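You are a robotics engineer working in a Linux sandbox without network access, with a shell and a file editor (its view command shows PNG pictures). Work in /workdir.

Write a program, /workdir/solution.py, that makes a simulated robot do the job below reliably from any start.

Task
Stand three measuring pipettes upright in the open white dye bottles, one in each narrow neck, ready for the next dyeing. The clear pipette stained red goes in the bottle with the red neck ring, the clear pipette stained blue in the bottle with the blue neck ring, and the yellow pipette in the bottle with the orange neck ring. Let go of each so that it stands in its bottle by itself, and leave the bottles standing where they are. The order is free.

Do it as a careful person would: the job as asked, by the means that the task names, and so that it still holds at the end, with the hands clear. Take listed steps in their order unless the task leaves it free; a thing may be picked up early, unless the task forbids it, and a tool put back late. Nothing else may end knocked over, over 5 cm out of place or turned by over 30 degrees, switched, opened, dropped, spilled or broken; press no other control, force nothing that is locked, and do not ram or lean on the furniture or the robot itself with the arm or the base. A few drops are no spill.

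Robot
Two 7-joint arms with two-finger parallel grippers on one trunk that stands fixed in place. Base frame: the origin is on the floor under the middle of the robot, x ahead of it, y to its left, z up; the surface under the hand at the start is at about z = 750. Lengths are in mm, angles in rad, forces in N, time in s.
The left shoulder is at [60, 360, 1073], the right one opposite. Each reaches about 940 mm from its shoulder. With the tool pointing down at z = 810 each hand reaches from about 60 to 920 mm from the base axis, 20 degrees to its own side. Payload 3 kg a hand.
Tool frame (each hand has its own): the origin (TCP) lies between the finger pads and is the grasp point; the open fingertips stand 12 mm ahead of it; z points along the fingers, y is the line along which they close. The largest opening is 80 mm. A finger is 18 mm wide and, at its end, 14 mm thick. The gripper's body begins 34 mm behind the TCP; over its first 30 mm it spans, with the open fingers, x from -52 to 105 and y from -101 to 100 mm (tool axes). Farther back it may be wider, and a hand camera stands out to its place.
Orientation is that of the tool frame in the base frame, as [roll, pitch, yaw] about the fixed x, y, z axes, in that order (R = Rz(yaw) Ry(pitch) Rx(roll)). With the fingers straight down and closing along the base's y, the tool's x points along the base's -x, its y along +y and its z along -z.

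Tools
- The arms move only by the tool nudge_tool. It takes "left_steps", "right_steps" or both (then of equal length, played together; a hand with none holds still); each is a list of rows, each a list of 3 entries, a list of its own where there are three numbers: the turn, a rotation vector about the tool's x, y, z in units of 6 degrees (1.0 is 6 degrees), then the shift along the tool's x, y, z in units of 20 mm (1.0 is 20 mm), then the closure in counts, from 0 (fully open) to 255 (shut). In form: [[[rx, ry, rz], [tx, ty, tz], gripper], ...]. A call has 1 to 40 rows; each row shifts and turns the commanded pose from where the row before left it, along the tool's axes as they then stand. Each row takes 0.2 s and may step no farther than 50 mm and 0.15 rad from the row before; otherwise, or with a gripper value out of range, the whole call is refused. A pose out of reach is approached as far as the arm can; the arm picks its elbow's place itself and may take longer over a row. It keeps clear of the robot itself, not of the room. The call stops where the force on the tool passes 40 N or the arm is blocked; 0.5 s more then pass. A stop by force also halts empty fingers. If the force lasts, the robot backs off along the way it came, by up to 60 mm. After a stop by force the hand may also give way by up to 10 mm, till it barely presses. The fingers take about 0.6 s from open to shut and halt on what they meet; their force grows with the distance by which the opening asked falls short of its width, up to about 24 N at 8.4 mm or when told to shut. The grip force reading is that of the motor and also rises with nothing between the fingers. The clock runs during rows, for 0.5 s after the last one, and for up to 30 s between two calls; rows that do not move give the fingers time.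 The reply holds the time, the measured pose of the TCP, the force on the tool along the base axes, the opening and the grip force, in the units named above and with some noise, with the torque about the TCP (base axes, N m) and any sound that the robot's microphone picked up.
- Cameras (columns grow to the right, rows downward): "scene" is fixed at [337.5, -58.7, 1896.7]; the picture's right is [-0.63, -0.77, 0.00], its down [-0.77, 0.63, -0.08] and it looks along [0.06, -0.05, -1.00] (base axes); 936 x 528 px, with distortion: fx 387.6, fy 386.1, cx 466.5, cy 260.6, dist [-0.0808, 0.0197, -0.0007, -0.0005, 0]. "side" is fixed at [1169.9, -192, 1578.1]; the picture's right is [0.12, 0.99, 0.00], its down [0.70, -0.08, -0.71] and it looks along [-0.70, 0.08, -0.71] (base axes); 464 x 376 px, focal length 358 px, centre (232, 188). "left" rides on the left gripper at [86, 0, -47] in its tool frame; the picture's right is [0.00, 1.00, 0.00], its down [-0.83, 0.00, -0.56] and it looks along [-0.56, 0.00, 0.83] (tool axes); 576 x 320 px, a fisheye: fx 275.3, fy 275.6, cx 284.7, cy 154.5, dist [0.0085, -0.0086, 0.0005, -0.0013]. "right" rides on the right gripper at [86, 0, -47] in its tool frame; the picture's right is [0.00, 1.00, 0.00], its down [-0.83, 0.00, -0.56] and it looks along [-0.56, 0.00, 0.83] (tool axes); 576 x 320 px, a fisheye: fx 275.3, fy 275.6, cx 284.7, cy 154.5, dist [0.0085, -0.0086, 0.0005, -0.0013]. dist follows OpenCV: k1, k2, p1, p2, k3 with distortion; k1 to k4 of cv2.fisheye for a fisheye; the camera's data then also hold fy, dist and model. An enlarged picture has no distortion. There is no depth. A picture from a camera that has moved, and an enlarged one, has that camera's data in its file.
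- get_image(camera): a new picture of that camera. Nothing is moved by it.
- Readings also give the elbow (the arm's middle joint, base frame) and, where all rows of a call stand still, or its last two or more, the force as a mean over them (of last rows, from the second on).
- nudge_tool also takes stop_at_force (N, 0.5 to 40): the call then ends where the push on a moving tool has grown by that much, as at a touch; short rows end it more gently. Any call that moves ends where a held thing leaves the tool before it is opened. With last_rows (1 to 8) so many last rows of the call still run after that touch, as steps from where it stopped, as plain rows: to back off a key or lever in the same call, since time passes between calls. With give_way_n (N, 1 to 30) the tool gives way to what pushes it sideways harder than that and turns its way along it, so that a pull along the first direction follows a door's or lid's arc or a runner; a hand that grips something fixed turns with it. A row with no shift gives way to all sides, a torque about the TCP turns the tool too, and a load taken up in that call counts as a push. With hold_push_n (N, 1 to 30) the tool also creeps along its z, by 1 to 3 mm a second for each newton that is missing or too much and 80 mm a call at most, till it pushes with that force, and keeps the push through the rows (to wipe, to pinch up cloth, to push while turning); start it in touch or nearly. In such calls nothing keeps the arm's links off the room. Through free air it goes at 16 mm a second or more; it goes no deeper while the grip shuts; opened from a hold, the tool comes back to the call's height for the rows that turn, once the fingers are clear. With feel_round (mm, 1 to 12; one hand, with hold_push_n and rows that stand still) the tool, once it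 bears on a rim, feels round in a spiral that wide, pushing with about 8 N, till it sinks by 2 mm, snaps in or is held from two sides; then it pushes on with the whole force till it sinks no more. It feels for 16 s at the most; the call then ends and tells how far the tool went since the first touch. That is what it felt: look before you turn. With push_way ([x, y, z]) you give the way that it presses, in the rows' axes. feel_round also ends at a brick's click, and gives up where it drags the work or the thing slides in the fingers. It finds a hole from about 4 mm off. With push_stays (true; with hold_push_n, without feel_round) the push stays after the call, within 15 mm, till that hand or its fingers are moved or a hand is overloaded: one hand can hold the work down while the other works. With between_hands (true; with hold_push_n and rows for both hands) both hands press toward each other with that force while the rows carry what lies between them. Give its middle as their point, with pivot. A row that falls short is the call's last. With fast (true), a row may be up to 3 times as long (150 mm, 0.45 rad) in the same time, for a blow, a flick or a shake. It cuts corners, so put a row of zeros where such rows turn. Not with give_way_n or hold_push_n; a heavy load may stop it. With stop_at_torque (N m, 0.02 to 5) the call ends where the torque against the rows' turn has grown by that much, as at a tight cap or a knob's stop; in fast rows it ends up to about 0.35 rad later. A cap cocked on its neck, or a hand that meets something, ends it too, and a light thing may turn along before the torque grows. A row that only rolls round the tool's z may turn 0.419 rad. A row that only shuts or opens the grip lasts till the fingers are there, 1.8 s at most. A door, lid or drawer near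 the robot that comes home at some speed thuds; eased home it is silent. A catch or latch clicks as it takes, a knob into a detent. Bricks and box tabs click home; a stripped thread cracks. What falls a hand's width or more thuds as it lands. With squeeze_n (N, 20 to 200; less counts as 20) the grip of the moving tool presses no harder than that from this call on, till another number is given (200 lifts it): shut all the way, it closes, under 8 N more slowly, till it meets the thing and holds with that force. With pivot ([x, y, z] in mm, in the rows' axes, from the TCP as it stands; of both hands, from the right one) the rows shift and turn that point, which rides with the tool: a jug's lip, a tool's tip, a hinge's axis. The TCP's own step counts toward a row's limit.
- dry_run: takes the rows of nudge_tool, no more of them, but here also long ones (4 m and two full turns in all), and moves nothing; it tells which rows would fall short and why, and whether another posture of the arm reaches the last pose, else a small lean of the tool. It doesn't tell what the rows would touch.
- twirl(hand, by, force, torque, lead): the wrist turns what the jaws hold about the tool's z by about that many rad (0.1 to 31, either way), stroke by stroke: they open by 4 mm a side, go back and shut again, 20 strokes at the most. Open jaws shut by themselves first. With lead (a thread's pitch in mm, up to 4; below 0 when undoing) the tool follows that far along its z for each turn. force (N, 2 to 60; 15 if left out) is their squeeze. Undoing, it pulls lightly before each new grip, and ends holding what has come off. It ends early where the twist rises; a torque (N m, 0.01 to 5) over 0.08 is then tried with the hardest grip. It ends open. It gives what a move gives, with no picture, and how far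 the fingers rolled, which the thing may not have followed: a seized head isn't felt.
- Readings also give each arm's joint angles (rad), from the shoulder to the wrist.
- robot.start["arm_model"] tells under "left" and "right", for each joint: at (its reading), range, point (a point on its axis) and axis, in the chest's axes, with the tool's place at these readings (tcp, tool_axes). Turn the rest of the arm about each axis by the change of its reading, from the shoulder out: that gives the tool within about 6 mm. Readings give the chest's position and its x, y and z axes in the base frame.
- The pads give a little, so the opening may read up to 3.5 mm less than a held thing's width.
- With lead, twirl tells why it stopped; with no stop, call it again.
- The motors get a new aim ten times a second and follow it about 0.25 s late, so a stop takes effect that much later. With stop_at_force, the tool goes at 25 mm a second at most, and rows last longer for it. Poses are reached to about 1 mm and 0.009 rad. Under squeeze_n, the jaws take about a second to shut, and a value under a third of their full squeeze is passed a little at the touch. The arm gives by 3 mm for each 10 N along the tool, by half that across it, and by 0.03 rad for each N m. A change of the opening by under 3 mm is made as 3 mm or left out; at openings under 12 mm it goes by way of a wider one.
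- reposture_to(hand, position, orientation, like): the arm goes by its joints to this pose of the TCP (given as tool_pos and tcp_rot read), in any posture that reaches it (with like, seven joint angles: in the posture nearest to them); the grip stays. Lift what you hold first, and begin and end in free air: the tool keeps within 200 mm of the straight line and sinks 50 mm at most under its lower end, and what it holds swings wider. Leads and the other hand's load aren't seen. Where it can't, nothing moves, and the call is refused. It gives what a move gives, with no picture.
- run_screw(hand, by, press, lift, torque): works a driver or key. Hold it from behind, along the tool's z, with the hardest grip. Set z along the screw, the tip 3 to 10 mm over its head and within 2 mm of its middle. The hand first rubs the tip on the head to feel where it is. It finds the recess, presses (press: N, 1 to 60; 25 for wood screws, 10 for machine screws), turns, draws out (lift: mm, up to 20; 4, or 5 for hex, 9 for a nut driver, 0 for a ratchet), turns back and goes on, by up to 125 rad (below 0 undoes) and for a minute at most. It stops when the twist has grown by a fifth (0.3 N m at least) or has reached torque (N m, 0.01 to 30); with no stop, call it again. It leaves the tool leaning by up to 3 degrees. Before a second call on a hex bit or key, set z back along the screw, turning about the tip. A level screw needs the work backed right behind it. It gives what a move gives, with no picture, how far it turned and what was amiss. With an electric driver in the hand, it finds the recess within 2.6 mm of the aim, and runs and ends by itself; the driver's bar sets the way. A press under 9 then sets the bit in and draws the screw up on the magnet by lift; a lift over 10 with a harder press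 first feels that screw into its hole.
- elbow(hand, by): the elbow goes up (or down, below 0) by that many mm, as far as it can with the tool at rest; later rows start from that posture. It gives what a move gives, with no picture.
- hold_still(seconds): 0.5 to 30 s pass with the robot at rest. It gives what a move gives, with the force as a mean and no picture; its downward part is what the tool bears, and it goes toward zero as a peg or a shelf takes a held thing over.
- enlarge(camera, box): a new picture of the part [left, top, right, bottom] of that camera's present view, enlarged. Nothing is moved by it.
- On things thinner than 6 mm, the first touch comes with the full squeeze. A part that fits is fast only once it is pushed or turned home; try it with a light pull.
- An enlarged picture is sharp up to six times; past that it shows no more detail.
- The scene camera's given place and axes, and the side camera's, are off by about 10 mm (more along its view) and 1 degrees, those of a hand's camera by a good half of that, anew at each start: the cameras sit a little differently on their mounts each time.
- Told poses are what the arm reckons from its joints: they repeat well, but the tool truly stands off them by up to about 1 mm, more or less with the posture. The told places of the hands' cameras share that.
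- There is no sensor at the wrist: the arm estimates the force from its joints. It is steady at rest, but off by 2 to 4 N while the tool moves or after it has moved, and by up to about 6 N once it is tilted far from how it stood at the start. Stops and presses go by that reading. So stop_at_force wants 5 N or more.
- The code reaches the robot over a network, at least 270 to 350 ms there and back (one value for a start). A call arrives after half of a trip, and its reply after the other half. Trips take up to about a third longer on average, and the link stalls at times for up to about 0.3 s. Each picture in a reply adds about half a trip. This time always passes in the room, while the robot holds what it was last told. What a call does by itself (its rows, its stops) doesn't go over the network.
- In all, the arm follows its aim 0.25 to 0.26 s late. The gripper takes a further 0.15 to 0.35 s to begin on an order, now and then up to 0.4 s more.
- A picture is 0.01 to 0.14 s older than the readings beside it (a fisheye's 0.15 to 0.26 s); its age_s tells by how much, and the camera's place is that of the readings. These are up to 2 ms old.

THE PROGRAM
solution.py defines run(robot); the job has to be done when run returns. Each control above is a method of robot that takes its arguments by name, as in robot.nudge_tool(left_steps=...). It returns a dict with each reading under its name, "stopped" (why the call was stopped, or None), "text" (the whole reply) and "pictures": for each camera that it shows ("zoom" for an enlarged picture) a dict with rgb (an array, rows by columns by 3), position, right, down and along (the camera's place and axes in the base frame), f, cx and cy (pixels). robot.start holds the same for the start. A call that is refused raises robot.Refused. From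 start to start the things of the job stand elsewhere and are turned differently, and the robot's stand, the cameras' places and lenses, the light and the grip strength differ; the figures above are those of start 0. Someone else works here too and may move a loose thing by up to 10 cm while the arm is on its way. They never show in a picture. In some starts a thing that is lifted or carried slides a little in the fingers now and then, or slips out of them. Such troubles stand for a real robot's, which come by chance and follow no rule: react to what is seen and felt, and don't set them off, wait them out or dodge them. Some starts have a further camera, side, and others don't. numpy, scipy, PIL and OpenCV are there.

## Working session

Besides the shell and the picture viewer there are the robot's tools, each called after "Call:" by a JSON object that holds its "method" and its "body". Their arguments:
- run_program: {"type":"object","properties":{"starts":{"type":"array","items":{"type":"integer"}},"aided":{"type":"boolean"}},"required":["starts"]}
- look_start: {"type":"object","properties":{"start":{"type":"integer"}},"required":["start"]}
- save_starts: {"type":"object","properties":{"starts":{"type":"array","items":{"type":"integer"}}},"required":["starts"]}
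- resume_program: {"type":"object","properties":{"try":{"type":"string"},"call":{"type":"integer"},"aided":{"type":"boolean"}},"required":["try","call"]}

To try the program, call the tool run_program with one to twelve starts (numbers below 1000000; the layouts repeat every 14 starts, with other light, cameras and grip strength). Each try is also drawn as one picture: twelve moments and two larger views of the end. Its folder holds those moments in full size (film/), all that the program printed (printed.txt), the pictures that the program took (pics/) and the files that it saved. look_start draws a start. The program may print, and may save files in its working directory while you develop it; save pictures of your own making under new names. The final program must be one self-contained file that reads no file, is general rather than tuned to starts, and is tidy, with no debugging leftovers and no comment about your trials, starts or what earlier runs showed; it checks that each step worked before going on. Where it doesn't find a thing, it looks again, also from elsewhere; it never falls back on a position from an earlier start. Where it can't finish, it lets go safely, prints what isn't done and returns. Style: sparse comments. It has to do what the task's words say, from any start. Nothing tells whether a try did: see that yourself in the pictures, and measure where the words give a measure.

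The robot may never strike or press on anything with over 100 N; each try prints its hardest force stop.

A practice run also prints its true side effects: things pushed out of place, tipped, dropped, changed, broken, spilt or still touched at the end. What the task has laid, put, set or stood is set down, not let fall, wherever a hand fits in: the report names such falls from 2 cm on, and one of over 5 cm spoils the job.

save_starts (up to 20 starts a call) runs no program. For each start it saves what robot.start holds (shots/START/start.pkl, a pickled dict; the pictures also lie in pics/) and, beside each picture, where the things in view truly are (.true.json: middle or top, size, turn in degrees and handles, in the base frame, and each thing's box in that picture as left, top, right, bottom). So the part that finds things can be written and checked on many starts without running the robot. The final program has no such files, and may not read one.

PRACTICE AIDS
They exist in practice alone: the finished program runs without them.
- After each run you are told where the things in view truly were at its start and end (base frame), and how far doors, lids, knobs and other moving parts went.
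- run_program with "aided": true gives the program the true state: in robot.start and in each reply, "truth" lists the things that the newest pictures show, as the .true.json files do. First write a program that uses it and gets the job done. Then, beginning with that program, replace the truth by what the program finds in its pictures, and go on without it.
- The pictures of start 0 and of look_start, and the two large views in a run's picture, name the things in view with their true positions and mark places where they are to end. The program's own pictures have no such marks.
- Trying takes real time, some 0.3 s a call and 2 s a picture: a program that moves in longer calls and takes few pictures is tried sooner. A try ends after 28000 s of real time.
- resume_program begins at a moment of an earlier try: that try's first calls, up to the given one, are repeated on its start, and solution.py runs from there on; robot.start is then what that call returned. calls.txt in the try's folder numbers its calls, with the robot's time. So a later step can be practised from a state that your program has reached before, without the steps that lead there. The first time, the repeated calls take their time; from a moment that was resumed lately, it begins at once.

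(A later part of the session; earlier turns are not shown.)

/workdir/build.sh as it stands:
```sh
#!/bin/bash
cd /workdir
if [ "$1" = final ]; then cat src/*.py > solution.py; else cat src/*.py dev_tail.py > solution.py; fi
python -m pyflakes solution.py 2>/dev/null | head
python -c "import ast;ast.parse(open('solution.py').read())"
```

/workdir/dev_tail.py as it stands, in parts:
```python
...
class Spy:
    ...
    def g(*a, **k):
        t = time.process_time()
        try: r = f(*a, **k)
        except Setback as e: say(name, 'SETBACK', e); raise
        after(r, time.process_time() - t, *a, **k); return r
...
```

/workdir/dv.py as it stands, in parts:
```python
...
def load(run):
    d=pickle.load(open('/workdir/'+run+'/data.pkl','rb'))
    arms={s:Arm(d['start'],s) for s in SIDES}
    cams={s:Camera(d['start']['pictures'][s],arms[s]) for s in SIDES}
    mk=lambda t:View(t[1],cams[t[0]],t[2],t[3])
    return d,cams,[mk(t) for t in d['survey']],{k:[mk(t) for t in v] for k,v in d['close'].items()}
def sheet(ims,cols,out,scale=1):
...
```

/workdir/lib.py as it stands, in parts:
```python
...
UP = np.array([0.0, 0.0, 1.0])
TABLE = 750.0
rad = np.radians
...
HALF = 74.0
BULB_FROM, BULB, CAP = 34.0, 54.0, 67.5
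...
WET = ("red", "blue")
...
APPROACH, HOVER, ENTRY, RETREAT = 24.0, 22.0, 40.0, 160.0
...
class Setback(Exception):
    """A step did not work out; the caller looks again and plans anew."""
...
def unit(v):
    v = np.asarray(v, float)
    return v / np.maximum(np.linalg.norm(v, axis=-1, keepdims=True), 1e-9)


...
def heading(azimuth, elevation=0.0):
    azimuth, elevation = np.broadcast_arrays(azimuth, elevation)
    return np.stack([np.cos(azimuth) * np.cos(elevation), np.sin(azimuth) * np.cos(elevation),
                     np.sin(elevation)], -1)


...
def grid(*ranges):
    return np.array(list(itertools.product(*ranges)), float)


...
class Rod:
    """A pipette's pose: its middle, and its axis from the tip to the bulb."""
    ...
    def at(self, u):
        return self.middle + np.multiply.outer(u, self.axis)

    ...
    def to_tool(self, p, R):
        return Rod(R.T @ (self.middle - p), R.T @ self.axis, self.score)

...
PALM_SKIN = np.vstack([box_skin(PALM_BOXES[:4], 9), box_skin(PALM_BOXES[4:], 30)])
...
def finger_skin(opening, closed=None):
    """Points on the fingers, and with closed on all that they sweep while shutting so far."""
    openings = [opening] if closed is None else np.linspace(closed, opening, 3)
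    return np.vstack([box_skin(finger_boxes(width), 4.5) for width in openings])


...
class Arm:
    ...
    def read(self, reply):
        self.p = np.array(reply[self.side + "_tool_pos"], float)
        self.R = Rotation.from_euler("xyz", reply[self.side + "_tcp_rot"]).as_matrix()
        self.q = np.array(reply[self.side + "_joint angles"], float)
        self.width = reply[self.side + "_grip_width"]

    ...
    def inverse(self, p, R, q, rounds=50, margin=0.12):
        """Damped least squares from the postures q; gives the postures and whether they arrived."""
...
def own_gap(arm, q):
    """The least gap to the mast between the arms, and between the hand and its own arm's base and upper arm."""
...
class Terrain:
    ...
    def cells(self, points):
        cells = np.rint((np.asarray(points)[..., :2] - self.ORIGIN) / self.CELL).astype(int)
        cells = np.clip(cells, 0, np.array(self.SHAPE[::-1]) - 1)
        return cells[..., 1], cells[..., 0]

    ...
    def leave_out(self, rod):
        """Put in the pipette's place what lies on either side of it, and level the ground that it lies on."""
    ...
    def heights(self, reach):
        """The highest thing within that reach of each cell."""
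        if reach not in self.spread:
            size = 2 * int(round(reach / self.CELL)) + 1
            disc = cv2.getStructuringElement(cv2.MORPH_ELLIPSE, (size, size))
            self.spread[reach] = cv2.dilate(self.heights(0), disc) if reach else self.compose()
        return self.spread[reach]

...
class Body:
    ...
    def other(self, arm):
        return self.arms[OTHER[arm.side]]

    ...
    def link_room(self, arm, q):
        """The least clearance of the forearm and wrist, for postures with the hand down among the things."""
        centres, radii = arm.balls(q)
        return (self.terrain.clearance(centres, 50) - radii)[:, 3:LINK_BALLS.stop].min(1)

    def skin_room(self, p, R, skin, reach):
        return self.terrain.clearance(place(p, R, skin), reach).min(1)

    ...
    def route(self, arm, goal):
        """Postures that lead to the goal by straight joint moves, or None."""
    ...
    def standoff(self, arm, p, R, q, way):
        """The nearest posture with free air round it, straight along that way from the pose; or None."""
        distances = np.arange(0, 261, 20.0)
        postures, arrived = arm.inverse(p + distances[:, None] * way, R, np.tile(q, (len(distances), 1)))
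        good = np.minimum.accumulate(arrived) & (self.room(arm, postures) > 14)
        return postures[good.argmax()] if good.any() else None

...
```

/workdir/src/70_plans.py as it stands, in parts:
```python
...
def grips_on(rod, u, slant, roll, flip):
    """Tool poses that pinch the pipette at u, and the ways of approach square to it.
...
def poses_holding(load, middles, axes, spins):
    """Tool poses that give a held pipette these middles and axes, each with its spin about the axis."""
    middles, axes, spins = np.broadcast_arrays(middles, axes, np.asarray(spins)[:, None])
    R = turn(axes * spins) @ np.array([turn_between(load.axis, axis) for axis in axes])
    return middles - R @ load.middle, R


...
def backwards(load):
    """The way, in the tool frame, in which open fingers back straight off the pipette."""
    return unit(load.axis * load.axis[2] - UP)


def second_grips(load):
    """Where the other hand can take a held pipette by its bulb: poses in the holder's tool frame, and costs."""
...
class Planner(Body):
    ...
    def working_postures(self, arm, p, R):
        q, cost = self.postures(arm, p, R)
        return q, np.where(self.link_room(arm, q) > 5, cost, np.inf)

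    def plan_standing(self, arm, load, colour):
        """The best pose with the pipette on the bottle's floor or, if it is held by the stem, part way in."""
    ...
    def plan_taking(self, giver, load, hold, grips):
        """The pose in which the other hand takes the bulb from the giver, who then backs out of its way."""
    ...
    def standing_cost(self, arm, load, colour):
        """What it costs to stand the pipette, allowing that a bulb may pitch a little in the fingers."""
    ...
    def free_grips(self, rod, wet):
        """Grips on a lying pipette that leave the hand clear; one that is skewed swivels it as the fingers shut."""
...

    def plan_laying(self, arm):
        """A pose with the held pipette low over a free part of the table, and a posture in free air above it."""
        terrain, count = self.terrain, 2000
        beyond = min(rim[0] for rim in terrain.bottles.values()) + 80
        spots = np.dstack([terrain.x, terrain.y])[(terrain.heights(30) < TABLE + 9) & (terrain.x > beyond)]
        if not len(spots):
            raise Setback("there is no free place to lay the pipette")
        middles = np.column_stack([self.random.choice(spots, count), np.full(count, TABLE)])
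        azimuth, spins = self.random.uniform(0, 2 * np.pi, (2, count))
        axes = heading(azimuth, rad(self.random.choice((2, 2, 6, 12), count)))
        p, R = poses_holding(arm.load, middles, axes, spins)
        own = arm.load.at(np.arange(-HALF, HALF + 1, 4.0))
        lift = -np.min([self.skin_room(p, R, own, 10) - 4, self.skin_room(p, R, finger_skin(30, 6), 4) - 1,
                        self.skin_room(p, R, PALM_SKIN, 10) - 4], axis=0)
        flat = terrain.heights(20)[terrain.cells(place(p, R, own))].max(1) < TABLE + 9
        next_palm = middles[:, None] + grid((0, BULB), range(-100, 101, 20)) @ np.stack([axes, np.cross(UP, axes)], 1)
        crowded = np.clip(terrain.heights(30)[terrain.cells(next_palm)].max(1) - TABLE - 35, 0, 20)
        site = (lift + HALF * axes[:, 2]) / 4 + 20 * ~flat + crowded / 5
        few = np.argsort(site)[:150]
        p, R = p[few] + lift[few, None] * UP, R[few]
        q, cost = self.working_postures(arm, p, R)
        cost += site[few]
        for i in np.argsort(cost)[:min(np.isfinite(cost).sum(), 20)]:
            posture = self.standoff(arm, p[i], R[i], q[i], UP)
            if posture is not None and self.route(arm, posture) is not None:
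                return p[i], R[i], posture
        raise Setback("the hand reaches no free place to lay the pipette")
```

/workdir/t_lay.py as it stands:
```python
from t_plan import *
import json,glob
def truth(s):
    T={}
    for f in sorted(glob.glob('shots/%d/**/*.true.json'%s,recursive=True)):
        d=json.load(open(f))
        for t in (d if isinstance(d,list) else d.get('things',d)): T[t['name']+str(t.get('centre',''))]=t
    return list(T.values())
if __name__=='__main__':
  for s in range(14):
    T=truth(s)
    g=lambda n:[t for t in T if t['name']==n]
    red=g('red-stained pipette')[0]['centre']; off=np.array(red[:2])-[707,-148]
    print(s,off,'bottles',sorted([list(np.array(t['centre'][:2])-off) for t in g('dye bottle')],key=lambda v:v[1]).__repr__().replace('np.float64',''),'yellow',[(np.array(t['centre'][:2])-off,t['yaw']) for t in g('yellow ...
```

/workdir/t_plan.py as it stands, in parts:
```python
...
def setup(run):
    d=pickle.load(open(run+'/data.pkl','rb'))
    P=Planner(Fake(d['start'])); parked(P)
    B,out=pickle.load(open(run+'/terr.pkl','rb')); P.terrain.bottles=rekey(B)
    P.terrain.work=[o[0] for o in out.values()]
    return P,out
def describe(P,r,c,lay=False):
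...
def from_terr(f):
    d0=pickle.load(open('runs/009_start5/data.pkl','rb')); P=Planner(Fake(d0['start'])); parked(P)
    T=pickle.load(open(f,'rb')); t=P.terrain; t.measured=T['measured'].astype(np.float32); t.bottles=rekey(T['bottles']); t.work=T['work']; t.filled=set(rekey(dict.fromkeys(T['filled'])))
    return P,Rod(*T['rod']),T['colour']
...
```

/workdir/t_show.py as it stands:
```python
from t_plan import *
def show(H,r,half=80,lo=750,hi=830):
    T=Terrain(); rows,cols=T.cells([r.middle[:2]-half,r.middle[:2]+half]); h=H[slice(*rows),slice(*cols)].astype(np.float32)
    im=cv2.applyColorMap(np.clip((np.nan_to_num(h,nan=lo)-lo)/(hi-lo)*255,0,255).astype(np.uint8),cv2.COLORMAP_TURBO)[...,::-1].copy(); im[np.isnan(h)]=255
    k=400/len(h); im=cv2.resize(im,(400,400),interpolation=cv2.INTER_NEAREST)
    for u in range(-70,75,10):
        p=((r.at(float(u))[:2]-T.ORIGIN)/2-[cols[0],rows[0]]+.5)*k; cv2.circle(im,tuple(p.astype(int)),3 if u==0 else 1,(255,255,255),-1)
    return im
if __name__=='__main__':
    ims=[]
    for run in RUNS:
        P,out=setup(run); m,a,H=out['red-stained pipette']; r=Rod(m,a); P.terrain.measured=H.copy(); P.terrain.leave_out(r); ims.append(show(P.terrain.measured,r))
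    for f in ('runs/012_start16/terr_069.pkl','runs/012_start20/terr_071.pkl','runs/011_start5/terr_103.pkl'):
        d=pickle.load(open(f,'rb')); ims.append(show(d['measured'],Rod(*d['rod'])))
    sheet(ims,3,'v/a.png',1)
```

```bash
cd /workdir; python - <<'E'
p='src/70_plans.py'; s=open(p).read()
a=s.index('    def plan_laying(')
s=s[:a]+'''    def free_sites(self, count):
        """Middles and axes for a pipette on bare table beyond the bottles, with room for a hand to take it again."""
        terrain, front = self.terrain, min(rim[0] for rim in self.terrain.bottles.values())
        middles = self.random.uniform((front, -450, TABLE), (front + 450, 450, TABLE), (20000, 3))
        axes = heading(self.random.uniform(0, 2 * np.pi, len(middles)), rad(2))
        frames = np.stack([axes, np.cross(UP, axes)], 1)
        own, palm = (middles[:, None] + points @ frames
                     for points in (grid(np.linspace(-HALF, HALF, 9), [0]), grid((0, BULB), range(-100, 101, 25))))
        rough = terrain.heights(20)[terrain.cells(own)].max(1) - TABLE - 6
        crowded = terrain.heights(30)[terrain.cells(palm)].max(1) - TABLE - 35
        cost = np.maximum(rough, 0) / 2 + np.clip(crowded, 0, 20) / 5 + 100 * (own[..., 0].min(1) < front)
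        few = np.argsort(cost)[:count]
        return middles[few], axes[few], cost[few]

    def plan_laying(self, arm):
        """A pose with the held pipette low over a free part of the table, and a posture in free air above it."""
        middles, axes, site = self.free_sites(100)
        i, spins, rise = grid(range(len(site)), rad(np.arange(0, 360, 20)), (0, 0.15)).T
        i = i.astype(int)
        p, R = poses_holding(arm.load, middles[i], unit(axes[i] + np.outer(rise, UP)), spins)
        lift = -np.min([self.skin_room(p, R, arm.load.at(np.arange(-HALF, HALF + 1, 4.0)), 10) - 4,
                        self.skin_room(p, R, finger_skin(30, 6), 4) - 1, self.skin_room(p, R, PALM_SKIN, 10) - 4], axis=0)
        few = np.argsort(site[i] + lift / 4)[:150]
        p, R = p[few] + lift[few, None] * UP, R[few]
        q, cost = self.working_postures(arm, p, R)
        cost += (site[i] + lift / 4)[few]
        for i in np.argsort(cost)[:min(np.isfinite(cost).sum(), 20)]:
            posture = self.standoff(arm, p[i], R[i], q[i], UP)
            if posture is not None and self.route(arm, posture) is not None:
                return p[i], R[i], posture
        raise Setback("the hand reaches no free place to lay the pipette")
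'''
open(p,'w').write(s)
E
cat > t_lay2.py <<'E'
from t_lay import *
def composite():
    def clean(run):
        P,out=setup(run); m,a,H=out['yellow pipette']; P.terrain.measured=H.copy(); P.terrain.leave_out(Rod(m,a)); H=P.terrain.measured; H[H<757]=750; return P,H
    P,H=clean('runs/009_start2'); H5=np.roll(clean('runs/009_start9')[1],25,1)
    near=P.terrain.x<470
    H[near]=np.where(np.isnan(H5),H,H5)[near]
    H[(P.terrain.x<430)&(P.terrain.x>200)&(np.abs(P.terrain.y-150)<300)&np.isnan(H)]=750
    return P,H
def lay(s):
    cv2.setNumThreads(1)
    P,H=composite(); B=dict(P.terrain.bottles)
    T=truth(s); g=lambda n:[t for t in T if t['name']==n]
    if not g('yellow pipette'): return '%d -'%s
    off=np.array(g('red-stained pipette')[0]['centre'][:2])-[757,2]
    P.terrain.measured=np.roll(H,(int(round(off[1]/2)),int(round(off[0]/2))),(0,1)).copy()
    P.terrain.bottles={k:v+[*off,0] for k,v in B.items()}
    y=g('yellow pipette')[0]; r=Rod(np.array(y['centre'][:2]+[754.7]),heading(rad(y['yaw']),rad(1.9)))
    P.terrain.work=[r.middle]; P.terrain.leave_out(r)
    G=P.free_grips(r,False)
    return '%d %s | free %d %s'%(s,describe(P,r,'yellow'),len(G),sorted({int(g.kind[0]) for g in G}))
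if __name__=='__main__':
    import multiprocessing as mp
    with mp.Pool(2) as p:
        for s in p.imap(lay,range(14)): print(s,flush=True)
E
export OMP_NUM_THREADS=1 OPENBLAS_NUM_THREADS=1; python t_plan.py lay runs/017_start16/terr_{030,053,123}.pkl runs/017_start21/terr_*.pkl; python t_lay2.py
```

```text
017_start16/terr_030.pkl yellow  0.8s left u=-28 a=120 flip=-1 roll=0 open=34 cost 2.09 off 12.3 | offer [ 457.   29. 1002.] 1.56 z=[-0.48 -0.82 -0.31] | take 1.04 z=[-0.54  0.83 -0.15]
      lay [609. 142. 757.] [-0.16 -0.99  0.03] -> 14.0s left u=-28 a=105 flip=-1 roll=0 open=34 cost 1.35 off 11.3 | offer [459.  20. 989.] 1.46 z=[-0.77 -0.63 -0.06] | take 0.94 z=[ 0.38 -0.06 -0.92]
017_start16/terr_053.pkl red  2.2s right u=-8 a=75 flip=1 roll=-10 open=24 cost 1.97 off 8.6 | stand d=40 1.40 z=[-0.84  0.48 -0.26] | take 0.76 z=[-0.  0. -1.]
      lay [633. -49. 764.] [-0.72 -0.69  0.03] ->  0.0s no grip has room round the pipette
017_start16/terr_123.pkl blue  2.3s right u=-18 a=90 flip=-1 roll=11 open=34 cost 0.25 off 1.8 | stand d=40 2.73 z=[-0.71  0.71 -0.  ] | take 1.28 z=[ 0.62 -0.17 -0.77]
      lay [ 733. -216.  767.] [-0.25 -0.97  0.03] ->  0.0s no grip has room round the pipette
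017_start21/terr_031.pkl yellow  1.2s left u=56 a=75 flip=-1 roll=0 open=34 cost 1.43 off 7.7 | stand d=110 0.30 z=[-0.93 -0.25 -0.26]
      lay [668. 269. 757.] [0.89 0.46 0.03] ->  0.9s left u=56 a=75 flip=-1 roll=0 open=34 cost 0.44 off 7.7 | stand d=110 0.30 z=[-0.93 -0.25 -0.26]
017_start21/terr_071.pkl red  2.3s right u=-8 a=75 flip=1 roll=-11 open=24 cost 1.58 off 9.4 | stand d=40 1.34 z=[-0.84  0.48 -0.26] | take 0.76 z=[ 0.  0. -1.]
      lay [ 570. -125.  762.] [-0.6  -0.8   0.03] ->  0.0s no grip has room round the pipette
017_start21/terr_121.pkl blue  2.4s right u=-18 a=75 flip=1 roll=-11 open=34 cost 0.07 off 4.7 | stand d=40 2.82 z=[-0.93  0.25 -0.26] | take 1.84 z=[ 0.62 -0.17 -0.77]
      lay [ 568. -119.  767.] [-0.62 -0.79  0.03] ->  0.0s no grip has room round the pipette
0  0.6s right u=56 a=75 flip=1 roll=0 open=34 cost 0.41 off 7.6 | stand d=110 0.89 z=[-0.93  0.25 -0.26] | free 16 [56]
1 -
2  2.0s left u=-48 a=105 flip=-1 roll=0 open=34 cost 1.74 off 11.4 | offer [459.  30. 972.] 1.45 z=[-0.77 -0.63 -0.06] | take 0.94 z=[ 0.38 -0.06 -0.92] | free 6 [-48, -38]
3 11.9s right u=2 a=90 flip=-1 roll=0 open=43 cost 2.68 off 7.9 | offer [ 549.   -3. 1018.] 1.88 z=[ 0.09  0.57 -0.82] | take 1.36 z=[-0.37 -0.93 -0.01] | free 37 [-48, -38, -28, -18, -8, 2, 12]
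4  5.8s left u=-8 a=120 flip=-1 roll=0 open=43 cost 2.50 off 10.9 | offer [ 456.   12. 1013.] 1.57 z=[-0.48 -0.82 -0.31] | take 1.04 z=[-0.54  0.83 -0.15] | free 31 [-48, -38, -28, -18, -8, 2, 12]
5  0.7s left u=56 a=75 flip=1 roll=3 open=34 cost 1.96 off 9.7 | stand d=110 0.79 z=[-0.93  0.25 -0.26] | free 40 [-48, -38, -28, -18, -8, 2, 12, 56]
6  0.5s right u=56 a=75 flip=1 roll=-3 open=43 cost 3.54 off 10.0 | stand d=110 1.01 z=[-0.84  0.48 -0.26] | free 32 [-48, -38, -28, -18, 2, 12, 56]
7 16.2s left u=12 a=120 flip=-1 roll=0 open=34 cost 0.84 off 10.2 | offer [ 458.   -0. 1024.] 1.87 z=[-0.64 -0.76  0.14] | take 1.27 z=[-0.19 -0.15 -0.97] | free 170 [-48, -38, -28, -18, -8, 2, 12]
8 21.6s left u=2 a=105 flip=-1 roll=0 open=34 cost 1.32 off 9.7 | offer [ 458.    4. 1015.] 1.84 z=[-0.77 -0.63 -0.06] | take 1.30 z=[ 0.59  0.16 -0.79] | free 101 [-48, -38, -28, -18, -8, 2, 12]
9  0.6s left u=56 a=75 flip=1 roll=0 open=38 cost 2.41 off 7.6 | stand d=110 0.77 z=[-0.93  0.25 -0.26] | free 30 [-48, -38, -28, -18, -8, 12, 56]
10  0.7s left u=56 a=75 flip=-1 roll=0 open=46 cost 3.31 off 7.6 | stand d=110 0.45 z=[-0.93 -0.25 -0.26] | free 71 [-48, -38, -28, -18, -8, 2, 12, 56]
11  0.6s left u=56 a=60 flip=1 roll=0 open=38 cost 2.07 off 8.7 | stand d=110 0.38 z=[-0.84  0.22 -0.5 ] | free 10 [12, 56]
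12  1.1s left u=56 a=75 flip=-1 roll=-3 open=38 cost 3.00 off 9.9 | stand d=110 0.41 z=[-0.93 -0.25 -0.26] | free 48 [-48, -38, -28, -18, -8, 2, 12, 56]
13  0.9s left u=56 a=75 flip=1 roll=0 open=43 cost 2.05 off 7.6 | stand d=110 0.83 z=[-0.93  0.25 -0.26] | free 208 [-48, -38, -28, -18, -8, 2, 12, 56]
```

```bash
cd /workdir; sed -i 's|np.clip(crowded, 0, 20) / 5|np.clip(crowded, 0, 20) / 3|' src/70_plans.py; ./build.sh; cat > sn.sh <<'E'
#!/bin/bash
# short notes
for r in "$@"; do echo "== $r"; grep -v "  slide\|  grip\|bottles {\|still_there True\|come_in\|] way\|aim SETBACK\|stand SETBACK\|pick SETBACK\|recover done\|bottle check\|] stray\|stopped nudge" $r/notes.txt | sed 's/ | 0\.[23].*//; s/ base .*//' | cut -c1-170; done
E
chmod +x sn.sh
```

```text
(no output)
```

Call:
{"method": "run_program", "body": {"starts": [30,31,32,38], "aided": true}}

```text
start 30: the program ran to its end; ended at 454 s after 186 calls; force stops 0; side effects: none; picture: runs/018_start30/film.png
truly, at the start (base frame, mm): red-stained pipette middle [757.0, 2.0, 801.0], turned 154.0 degrees; dye bottle middle [440.0, 100.0, 808.0], turned 90.0 degrees; blue-stained pipette middle [872.0, -185.0, 800.0], turned 93.0 degrees; dye bottle middle [390.0, -50.0, 808.0], turned 90.0 degrees; yellow pipette middle [579.0, 213.0, 755.0], turned -177.0 degrees; dye bottle middle [420.0, 220.0, 808.0], turned 90.0 degrees; lid middle [370.0, 500.0, 861.0], turned 84.0 degrees; plastic bowl middle [535.0, 300.0, 777.0], turned 90.0 degrees; lid middle [410.0, 390.0, 758.0], turned 90.0 degrees; spray bottle trigger middle [421.0, 632.0, 975.0], turned to -0.0 degrees (shut 0.0, open 20.0); lid middle [350.0, 360.0, 758.0], turned 90.0 degrees; plastic bowl middle [525.0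, 455.0, 777.0], turned 90.0 degrees; dye bottle middle [370.0, 500.0, 808.0], turned 84.0 degrees; lid middle [350.0, 420.0, 758.0], turned 90.0 degrees; green pipette middle [637.0, 318.0, 755.0], turned 101.0 degrees; blue-patched dough ball middle [672.0, -251.0, 775.0], turned 90.0 degrees
truly, at the end (base frame, mm): red-stained pipette middle [443.0, 103.0, 828.0], turned 32.0 degrees; dye bottle middle [440.0, 100.0, 808.0], turned 90.0 degrees; blue-stained pipette middle [392.0, -47.0, 831.0], turned -88.0 degrees; dye bottle middle [390.0, -50.0, 808.0], turned 90.0 degrees; yellow pipette middle [417.0, 222.0, 828.0], turned 137.0 degrees; dye bottle middle [420.0, 220.0, 808.0], turned 90.0 degrees; spray bottle trigger middle [421.0, 632.0, 975.0], turned to -0.0 degrees (shut 0.0, open 20.0); lid middle [370.0, 500.0, 861.0], turned 84.0 degrees; spray bottle middle [390.0, 650.0, 885.0], turned 150.0 degrees; dye bottle middle [370.0, 500.0, 808.0], turned 84.0 degrees; unopened bag of flour middle [365.0, -690.0, 834.0], turned 82.0 degrees
truly, parts that move: spray bottle trigger turns from 0 (shut) to 20 (open) degrees: -0 at the start, -0 to -0 on the way, -0 at the end; yellow pipette bulb slides from 0 (shut) to 6 (open) mm: -0 at the start, -0 to -0 on the way, -0 at the end; red-stained pipette bulb slides from 0 (shut) to 6 (open) mm: -0 at the start, -0 to 6 on the way, -0 at the end; blue-stained pipette bulb slides from 0 (shut) to 6 (open) mm: -0 at the start, -0 to 3.7 on the way, -0 at the end; green pipette bulb slides from 0 (shut) to 6 (open) mm: -0 at the start, -0 to -0 on the way, -0 at the end

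start 31: the program ran to its end; ended at 532 s after 214 calls; force stops 0; side effects: none; picture: runs/018_start31/film.png
truly, at the start (base frame, mm): red-stained pipette middle [757.0, 2.0, 801.0], turned 154.0 degrees; dye bottle middle [440.0, 100.0, 808.0], turned 90.0 degrees; blue-stained pipette middle [872.0, -185.0, 800.0], turned 93.0 degrees; dye bottle middle [390.0, -50.0, 808.0], turned 90.0 degrees; yellow pipette middle [343.0, 158.0, 755.0], turned -62.0 degrees; dye bottle middle [420.0, 220.0, 808.0], turned 90.0 degrees; plastic bowl middle [535.0, 300.0, 777.0], turned 90.0 degrees; lid middle [370.0, 500.0, 861.0], turned 84.0 degrees; spray bottle trigger middle [421.0, 632.0, 975.0], turned to -0.0 degrees (shut 0.0, open 20.0); plastic bowl middle [525.0, 455.0, 777.0], turned 90.0 degrees; lid middle [410.0, 390.0, 758.0], turned 90.0 degrees; dye bottle middle [370.0, 500.0, 808.0], turned 84.0 degrees; lid middle [350.0, 360.0, 758.0], turned 90.0 degrees; orange-dotted dough ball middle [605.0, -180.0, 774.0], turned 90.0 degrees; lid middle [350.0, 420.0, 758.0], turned 90.0 degrees; split dough ball middle [671.0, -119.0, 774.0], turned 90.0 degrees
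truly, at the end (base frame, mm): red-stained pipette middle [441.0, 100.0, 828.0], turned -127.0 degrees; dye bottle middle [440.0, 100.0, 808.0], turned 90.0 degrees; blue-stained pipette middle [389.0, -49.0, 832.0], turned -1.0 degrees; dye bottle middle [390.0, -50.0, 808.0], turned 90.0 degrees; yellow pipette middle [415.0, 223.0, 827.0], turned -27.0 degrees; dye bottle middle [420.0, 220.0, 808.0], turned 90.0 degrees; spray bottle trigger middle [421.0, 632.0, 975.0], turned to -0.0 degrees (shut 0.0, open 20.0); lid middle [370.0, 500.0, 861.0], turned 84.0 degrees; spray bottle middle [390.0, 650.0, 885.0], turned 150.0 degrees; dye bottle middle [370.0, 500.0, 808.0], turned 84.0 degrees; unopened bag of flour middle [365.0, -690.0, 834.0], turned 82.0 degrees
truly, parts that move: spray bottle trigger turns from 0 (shut) to 20 (open) degrees: -0 at the start, -0 to -0 on the way, -0 at the end; yellow pipette bulb slides from 0 (shut) to 6 (open) mm: -0 at the start, -0 to 6 on the way, -0 at the end; red-stained pipette bulb slides from 0 (shut) to 6 (open) mm: -0 at the start, -0 to 6 on the way, -0 at the end; blue-stained pipette bulb slides from 0 (shut) to 6 (open) mm: -0 at the start, -0 to 2.9 on the way, -0 at the end; green pipette bulb slides from 0 (shut) to 6 (open) mm: -0 at the start, -0 to -0 on the way, -0 at the end

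start 32: the program ran to its end; ended at 499 s after 206 calls; force stops 0; side effects: none; picture: runs/018_start32/film.png
truly, at the start (base frame, mm): red-stained pipette middle [757.0, 1.0, 801.0], turned 154.0 degrees; dye bottle middle [440.0, 100.0, 808.0], turned 90.0 degrees; blue-stained pipette middle [872.0, -186.0, 800.0], turned 93.0 degrees; dye bottle middle [390.0, -50.0, 808.0], turned 90.0 degrees; yellow pipette middle [581.0, 191.0, 755.0], turned -169.0 degrees; dye bottle middle [420.0, 220.0, 808.0], turned 90.0 degrees; plastic bowl middle [535.0, 300.0, 777.0], turned 90.0 degrees; blue-patched dough ball middle [672.0, -251.0, 775.0], turned 90.0 degrees; orange-flecked dough ball middle [625.0, -268.0, 774.0], turned 90.0 degrees; orange-dotted dough ball middle [605.0, -180.0, 774.0], turned 90.0 degrees; plastic bowl middle [560.0, -310.0, 780.0], turned 90.0 degrees; split dough ball middle [671.0, -119.0, 774.0], turned 90.0 degrees; dented dough ball middle [630.0, -379.0, 776.0], turned 90.0 degrees; lid middle [370.0, 500.0, 861.0], turned 84.0 degrees; blue-striped dough ball middle [776.0, -291.0, 775.0], turned 90.0 degrees; lid middle [410.0, 390.0, 758.0], turned 90.0 degrees
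truly, at the end (base frame, mm): red-stained pipette middle [442.0, 105.0, 828.0], turned -143.0 degrees; dye bottle middle [440.0, 100.0, 808.0], turned 90.0 degrees; blue-stained pipette middle [393.0, -49.0, 833.0], turned -82.0 degrees; dye bottle middle [390.0, -50.0, 808.0], turned 90.0 degrees; yellow pipette middle [415.0, 223.0, 827.0], turned 5.0 degrees; dye bottle middle [420.0, 220.0, 808.0], turned 90.0 degrees; spray bottle trigger middle [422.0, 632.0, 975.0], turned to -0.0 degrees (shut 0.0, open 20.0); lid middle [370.0, 500.0, 861.0], turned 84.0 degrees; spray bottle middle [390.0, 650.0, 885.0], turned 150.0 degrees; dye bottle middle [370.0, 500.0, 808.0], turned 84.0 degrees; unopened bag of flour middle [365.0, -690.0, 834.0], turned 82.0 degrees
truly, parts that move: spray bottle trigger turns from 0 (shut) to 20 (open) degrees: -0 at the start, -0 to -0 on the way, -0 at the end; yellow pipette bulb slides from 0 (shut) to 6 (open) mm: -0 at the start, -0 to 1.5 on the way, -0 at the end; red-stained pipette bulb slides from 0 (shut) to 6 (open) mm: -0 at the start, -0 to 6 on the way, -0 at the end; blue-stained pipette bulb slides from 0 (shut) to 6 (open) mm: -0 at the start, -0 to 2.5 on the way, -0 at the end; green pipette bulb slides from 0 (shut) to 6 (open) mm: -0 at the start, -0 to -0 on the way, -0 at the end
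blue pipette: the other hand does not reach the bulb

start 38: the program ran to its end; ended at 581 s after 232 calls; force stops 0; side effects: none; picture: runs/018_start38/film.png
truly, at the start (base frame, mm): red-stained pipette middle [807.0, 2.0, 801.0], turned 154.0 degrees; dye bottle middle [490.0, 100.0, 808.0], turned 90.0 degrees; blue-stained pipette middle [922.0, -185.0, 800.0], turned 93.0 degrees; dye bottle middle [440.0, -50.0, 808.0], turned 90.0 degrees; yellow pipette middle [654.0, 183.0, 755.0], turned 1.0 degrees; dye bottle middle [470.0, 220.0, 808.0], turned 90.0 degrees; orange-dotted dough ball middle [655.0, -180.0, 774.0], turned 90.0 degrees; scrap of dried leaf middle [458.0, -218.0, 752.0], turned 90.0 degrees; plastic bowl middle [610.0, -310.0, 780.0], turned 90.0 degrees; orange-flecked dough ball middle [675.0, -268.0, 774.0], turned 90.0 degrees; split dough ball middle [721.0, -119.0, 774.0], turned 90.0 degrees; blue-patched dough ball middle [722.0, -251.0, 775.0], turned 90.0 degrees; lid middle [420.0, 500.0, 861.0], turned 84.0 degrees; dark dried chickpea middle [451.0, -320.0, 754.0], turned 90.0 degrees; plastic bowl middle [585.0, 300.0, 777.0], turned 90.0 degrees; lid middle [400.0, 360.0, 758.0], turned 90.0 degrees
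truly, at the end (base frame, mm): red-stained pipette middle [493.0, 101.0, 828.0], turned 28.0 degrees; dye bottle middle [490.0, 100.0, 808.0], turned 90.0 degrees; blue-stained pipette middle [439.0, -50.0, 831.0], turned 28.0 degrees; dye bottle middle [440.0, -50.0, 808.0], turned 90.0 degrees; dye bottle middle [470.0, 220.0, 808.0], turned 90.0 degrees; spray bottle trigger middle [471.0, 632.0, 975.0], turned to -0.0 degrees (shut 0.0, open 20.0); lid middle [420.0, 500.0, 861.0], turned 84.0 degrees; spray bottle middle [440.0, 650.0, 885.0], turned 150.0 degrees; dye bottle middle [420.0, 500.0, 808.0], turned 84.0 degrees; unopened bag of flour middle [415.0, -690.0, 834.0], turned 82.0 degrees
truly, parts that move: spray bottle trigger turns from 0 (shut) to 20 (open) degrees: -0 at the start, -0 to -0 on the way, -0 at the end; yellow pipette bulb slides from 0 (shut) to 6 (open) mm: -0 at the start, -0 to 6.1 on the way, -0 at the end; red-stained pipette bulb slides from 0 (shut) to 6 (open) mm: -0 at the start, -0 to 6 on the way, -0 at the end; green pipette bulb slides from 0 (shut) to 6 (open) mm: -0 at the start, -0 to -0 on the way, -0 at the end; blue-stained pipette bulb slides from 0 (shut) to 6 (open) mm: -0 at the start, -0 to 2.9 on the way, -0 at the end
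red pipette: the hands have no room at the bottle
red pipette: the hands have no room at the bottle
red pipette: the hands have no room at the bottle
```

```bash
cd /workdir; ./sn.sh runs/018_start30 runs/018_start32 runs/018_start38 | grep -v "find_rods\|survey done\|fit_standing 0.[4-9]"
```

```text
== runs/018_start30
[ 32   89s] plan_grip 3s left u=-48 a=105 flip=-1 roll=-0 open=34 cost 1.85 [628.3 214.  765. ] 0.73 m=[580.  211.5 755.1] a=[-0.998, -0.052, 0.034]
[ 41  116s] pick done yellow
[ 49  130s] fit_load 0.4s left 0.61 m=[44.8  0.3 22.3] a=[0.968, -0.002, 0.252] shift 2.2 w 6.3
[ 49  130s] offer done yellow
[ 58  155s] hand_over done yellow
[ 60  159s] hover right 0s cost 0.60 depth 110.0 z [0.55, -0.32, -0.77]
[ 66  169s] fit_load 0.3s right 0.79 m=[-34.   -1.4  45.4] a=[0.636, -0.001, -0.771] shift 2.2 w 12.9
[ 73  182s] stand done yellow
[ 86  216s] plan_grip 1s right u=-38 a=60 flip=1 roll=0 open=34 cost 1.18 [793.  -16.3 795.9] 0.68 m=[757.6   1.1 800.5] a=[-0.822, 0.405, 0.401]
[ 95  240s] pick done red
[ 98  247s] hover right 0s cost 3.32 depth 19.2 z [-0.61, 0.61, -0.5]
[103  257s] fit_load 0.4s right 0.42 m=[-32.5  -1.1  -6.6] a=[-0.874, -0.0, -0.485] shift 7.0 w 6.3
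[117  289s] hand_over done red
[120  297s] stand done red
[133  334s] plan_grip 2s right u=-28 a=90 flip=-1 roll=12 open=34 cost 0.07 [ 872.5 -212.3  800.7] 0.65 m=[ 871.  -184.3  800.6] a=[-0.054, 0.999, -0.003]
[142  359s] pick done blue
[145  365s] hover right 0s cost 3.36 depth 33.0 z [-0.87, 0.5, -0.0]
[151  377s] fit_load 0.3s right 0.42 m=[27.3  2.1 -2. ] a=[1.0, 0.003, -0.006] shift 3.4 w 6.5
[165  410s] hand_over done blue
[168  418s] stand done blue
[186  454s] end
== runs/018_start32
[ 32   85s] plan_grip 6s left u=-8 a=120 flip=-1 roll=0 open=43 cost 2.47 [589.6 191.4 765.4] 0.76 m=[581.5 190.1 754.9] a=[-0.982, -0.185, 0.031]
[ 41  115s] pick done yellow
[ 48  132s] fit_load 0.3s left 0.58 m=[ 2.2  0.1 15.3] a=[0.861, 0.011, 0.508] shift 2.7 w 6.7
[ 48  132s] offer done yellow
[ 57  159s] hand_over done yellow
[ 59  162s] hover right 0s cost 0.66 depth 110.0 z [0.62, -0.16, -0.77]
[ 65  173s] fit_load 0.3s right 0.60 m=[-36.6   0.2  43.9] a=[0.649, 0.004, -0.761] shift 1.3 w 13.1
[ 72  186s] stand done yellow
[ 85  222s] plan_grip 1s right u=-8 a=75 flip=1 roll=-11 open=24 cost 1.71 [765.8  -4.9 804.5] 0.67 m=[757.3   1.  800.9] a=[-0.824, 0.405, 0.398]
[ 94  248s] pick done red
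[ 97  255s] hover right 0s cost 1.46 depth 40.0 z [-0.84, 0.48, -0.26]
[103  265s] fit_load 0.4s right 0.46 m=[-9.9 -1.4  4.9] a=[-0.966, 0.037, -0.256] shift 4.2 w 6.7
[118  302s] hand_over done red
[121  309s] stand done red
[134  347s] plan_grip 2s right u=-28 a=90 flip=-1 roll=24 open=34 cost 0.34 [ 871.9 -213.8  801.9] 0.63 m=[ 871.4 -185.8  799.5] a=[-0.054, 0.999, 0.0]
[143  372s] pick done blue
[147  379s] hover right 0s cost 3.36 depth 33.0 z [-0.87, 0.5, -0.0]
[153  389s] fit_load 0.3s right 0.42 m=[28.7  2.5  0.4] a=[1.0, 0.015, 0.001] shift 4.3 w 6.7
[157  394s] hand_over SETBACK the other hand does not reach the bulb
[160  399s] hover right 0s cost 3.42 depth 31.4 z [-0.87, 0.49, 0.0]
[166  409s] fit_load 0.3s right 0.43 m=[28.3  0.6  1.3] a=[1.0, 0.009, 0.003] shift 2.6 w 6.7
[180  444s] hand_over done blue
[183  452s] stand done blue
[189  461s] fit_standing 0.38 m=[419.5 233.2 828.3] a=[0.108, -0.166, 0.98]
[206  499s] end
== runs/018_start38
[ 32   92s] plan_grip 0s left u=56 a=90 flip=-1 roll=-0 open=34 cost 1.55 [709.5 184.8 762.3] 0.60 m=[653.8 183.5 753.9] a=[0.999, 0.024, 0.039]
[ 41  119s] pick done yellow
[ 45  128s] hover left 0s cost 1.77 depth 110.0 z [-1.0, -0.0, -0.0]
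[ 51  139s] fit_load 0.3s left 0.69 m=[-56.4  -4.9   6.1] a=[1.0, 0.002, 0.011] shift 5.1 w 6.3
[ 58  153s] stand done yellow
[ 72  192s] plan_grip 1s right u=-8 a=60 flip=-1 roll=11 open=24 cost 1.79 [816.2  -7.5 809.1] 0.58 m=[806.6  -0.  801.7] a=[-0.823, 0.408, 0.395]
[ 81  218s] pick done red
[ 81  218s] hover SETBACK the hands have no room at the bottle
[ 81  218s] hover SETBACK the hands have no room at the bottle
[ 81  218s] hover SETBACK the hands have no room at the bottle
[ 86  234s] put_down done red
[ 97  268s] plan_grip 2s right u=-28 a=75 flip=-1 roll=36 open=34 cost 2.78 [ 915.1 -214.6  807.2] 0.60 m=[ 920.2 -186.3  798.2] a=[-0.055, 0.998, 0.005]
[107  296s] pick done blue
[111  304s] hover right 0s cost 3.46 depth 31.2 z [-0.84, 0.48, -0.26]
[114  310s]   REFUSED reposture_to it found no way there; nothing moved {'position': [300.56, -109.5, 1062.6], 'like': [1.31, 0.07, 0.01, 2.06, -0.69, 1.33, 1.56]} from [
[117  318s] fit_load 0.4s right 0.35 m=[29.7 -2.3  2. ] a=[0.954, -0.001, -0.301] shift 5.4 w 6.3
[118  320s] hover right 0s cost 3.23 depth 31.0 z [-0.83, 0.48, -0.3]
[124  331s] fit_load 0.3s right 0.34 m=[29.7 -1.6  1.7] a=[0.953, 0.0, -0.302] shift 0.9 w 6.3
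[139  366s] hand_over done blue
[142  374s] stand done blue
[153  391s] fit_standing 0.11 m=[496.5  98.  828.2] a=[-0.103, 0.197, 0.975]
[158  404s] fit_standing 0.14 m=[499.6 101.8 836.4] a=[-0.211, -0.187, 0.96]
[176  450s] plan_grip 3s right u=-8 a=75 flip=1 roll=0 open=34 cost 1.22 [658.6 -77.5 766.6] 0.64 m=[652.8 -83.5 757. ] a=[-0.693, -0.72, 0.036]
[186  481s] pick done red
[189  488s] hover right 0s cost 2.90 depth 40.0 z [-0.68, 0.68, -0.26]
[195  500s] fit_load 0.4s right 0.37 m=[-8.1 -0.1  7.6] a=[-0.97, -0.017, -0.241] shift 3.0 w 6.3
[209  534s] hand_over done red
[212  542s] stand done red
[231  581s] end
```

```bash
cd /workdir; ls runs/018_start38/terr* runs/018_start32/terr* runs/018_start30/terr*; cat > t_x.py <<'E'
from t_show import *
ims=[]
for f in sys.argv[1:]:
    P,r,c=from_terr(f); ims.append(show(P.terrain.measured,r))
    G=P.free_grips(r,c in WET); print(f,len(G))
    kinds={}
    for g in G: kinds.setdefault((int(g.kind[0]),round(np.degrees(g.kind[1])),int(g.kind[2])),[]).append(g)
    for k,gs in sorted(kinds.items()):
        g=min(gs,key=lambda g:g.cost); out=[]
        for arm in P.arms.values():
            q,cost=P.working_postures(arm,np.array([x.p for x in gs]),np.array([x.R for x in gs]))
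            out.append('%s %.1f'%(arm.side[0],cost.min())+(' st %.1f'%P.standing_cost(arm,g.load,c) if np.isfinite(cost.min()) else ''))
        print('  ',k,len(gs),'%.2f'%g.cost,out)
sheet(ims,3,'v/a.png',1)
E
export OMP_NUM_THREADS=1 OPENBLAS_NUM_THREADS=1; python t_x.py runs/018_start38/terr_070.pkl runs/018_start30/terr_084.pkl runs/018_start32/terr_083.pkl
```

```text
runs/018_start30/terr_031.pkl
runs/018_start30/terr_084.pkl
runs/018_start30/terr_131.pkl
runs/018_start32/terr_031.pkl
runs/018_start32/terr_083.pkl
runs/018_start32/terr_132.pkl
runs/018_start38/terr_031.pkl
runs/018_start38/terr_070.pkl
runs/018_start38/terr_095.pkl
runs/018_start38/terr_174.pkl
runs/018_start38/terr_070.pkl 36
   (-48, 60, 1) 1 2.00 ['l inf', 'r inf']
   (-38, 60, 1) 2 1.06 ['l inf', 'r inf']
   (-18, 60, 1) 5 0.55 ['l inf', 'r 1.2 st inf']
   (-18, 75, -1) 3 1.13 ['l inf', 'r inf']
   (-18, 75, 1) 3 1.13 ['l inf', 'r inf']
   (-8, 60, -1) 3 1.26 ['l inf', 'r 0.8 st inf']
   (-8, 60, 1) 4 0.80 ['l inf', 'r 0.8 st inf']
   (-8, 75, -1) 3 1.32 ['l inf', 'r inf']
   (-8, 75, 1) 3 1.32 ['l inf', 'r inf']
   (-8, 90, -1) 2 1.89 ['l inf', 'r inf']
   (-8, 90, 1) 2 2.32 ['l inf', 'r inf']
   (2, 60, -1) 2 1.29 ['l inf', 'r inf']
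   (2, 60, 1) 2 1.29 ['l inf', 'r inf']
   (2, 105, -1) 1 1.96 ['l inf', 'r inf']
runs/018_start30/terr_084.pkl 5
   (-38, 60, 1) 1 1.18 ['l inf', 'r 1.0 st 5.2']
   (-8, 60, -1) 2 1.49 ['l 0.4 st inf', 'r 0.5 st inf']
   (-8, 60, 1) 2 1.49 ['l 0.6 st inf', 'r 0.5 st inf']
runs/018_start32/terr_083.pkl 67
   (-48, 60, 1) 1 1.69 ['l inf', 'r 1.5 st inf']
   (-38, 60, 1) 3 0.60 ['l 1.5 st inf', 'r 0.5 st 5.3']
   (-38, 75, -1) 5 0.80 ['l inf', 'r 0.9 st 6.3']
   (-38, 75, 1) 5 0.77 ['l inf', 'r 1.0 st inf']
   (-38, 90, 1) 2 2.10 ['l inf', 'r inf']
   (-28, 60, 1) 2 0.06 ['l 0.8 st inf', 'r 0.5 st 5.2']
   (-28, 75, -1) 5 0.19 ['l inf', 'r 0.7 st 6.0']
   (-28, 75, 1) 5 0.19 ['l inf', 'r 0.7 st inf']
   (-28, 90, 1) 2 1.41 ['l inf', 'r inf']
   (-18, 60, 1) 4 0.71 ['l 0.7 st inf', 'r 0.5 st inf']
   (-18, 75, -1) 6 0.39 ['l inf', 'r 0.6 st inf']
   (-18, 75, 1) 6 0.39 ['l inf', 'r 0.6 st inf']
   (-18, 90, 1) 1 2.62 ['l inf', 'r inf']
   (-8, 60, 1) 3 1.01 ['l 0.6 st inf', 'r inf']
   (-8, 75, -1) 4 0.78 ['l inf', 'r 0.5 st inf']
   (-8, 75, 1) 4 0.78 ['l inf', 'r 0.5 st 3.8']
   (-8, 90, -1) 3 1.32 ['l inf', 'r inf']
   (-8, 90, 1) 1 3.30 ['l inf', 'r inf']
   (2, 60, -1) 1 1.90 ['l 0.4 st inf', 'r inf']
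   (2, 60, 1) 1 1.90 ['l 0.6 st inf', 'r inf']
   (2, 75, -1) 1 2.13 ['l inf', 'r inf']
   (2, 75, 1) 1 2.13 ['l inf', 'r inf']
   (2, 105, -1) 1 2.07 ['l inf', 'r inf']
```

View /workdir/v/a.png

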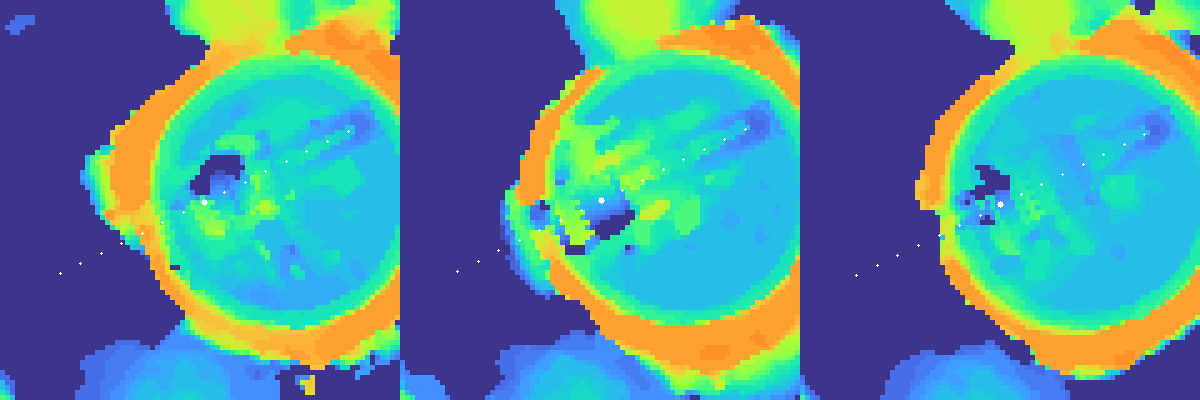

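```bash
cd /workdir; cat > t_x2.py <<'E'
from t_plan import *
P,r,c=from_terr(sys.argv[1]); c=sys.argv[2]; arm=P.arms[sys.argv[3]]
rod=Rod([0,0,0],[1,0,0])
def why(giver,load,hold,grips):
    taker=P.other(giver)
    path = hold.p + np.outer(np.linspace(0, RETREAT, 6), hold.R @ backwards(load))
    out, reached = giver.inverse(path[-1] + np.outer((0, 80), UP), hold.R, [hold.q] * 2)
    if not len(grips[2]): return 'G'
    if not reached.all(): return 'r'
    if own_gap(giver,out).min()<0: return 'o'
    if P.link_room(giver,out).min()<5: return 'l'
    if P.skin_room(path, hold.R[None], PALM_SKIN, 6).min() < 4: return 's'
    return '+' if P.plan_taking(giver,load,hold,grips) else 't'
for flip in (1,-1):
  for a in (60,75,90,105):
    for u in (-38,-28,-18,-8,2,12):
        p,R,inw=grips_on(rod,[u],rad(a),0,flip); load=rod.to_tool(p[0]-6*inw[0],R[0])
        g=second_grips(load); H=[]
        f=P.best_hold; P.best_hold=lambda arm,load,colour,holds: H.extend(holds); P.plan_standing(arm,load,c); P.best_hold=f
        s=''.join('.' if h.cost==np.inf else why(arm,load,h,g) for h in H)
        pl=P.plan_standing(arm,load,c)
        print(flip,a,u,len(g[2]),s,'%.1f d%.0f'%(pl.cost,pl.depth) if pl else '')
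E
export OMP_NUM_THREADS=1 OPENBLAS_NUM_THREADS=1; python t_x2.py runs/018_start32/terr_083.pkl red right > /tmp/a & python t_x2.py runs/018_start32/terr_132.pkl blue right > /tmp/b; wait; paste /tmp/a /tmp/b | column -t -s$'\t'
```

```text
bash: column: command not found
```

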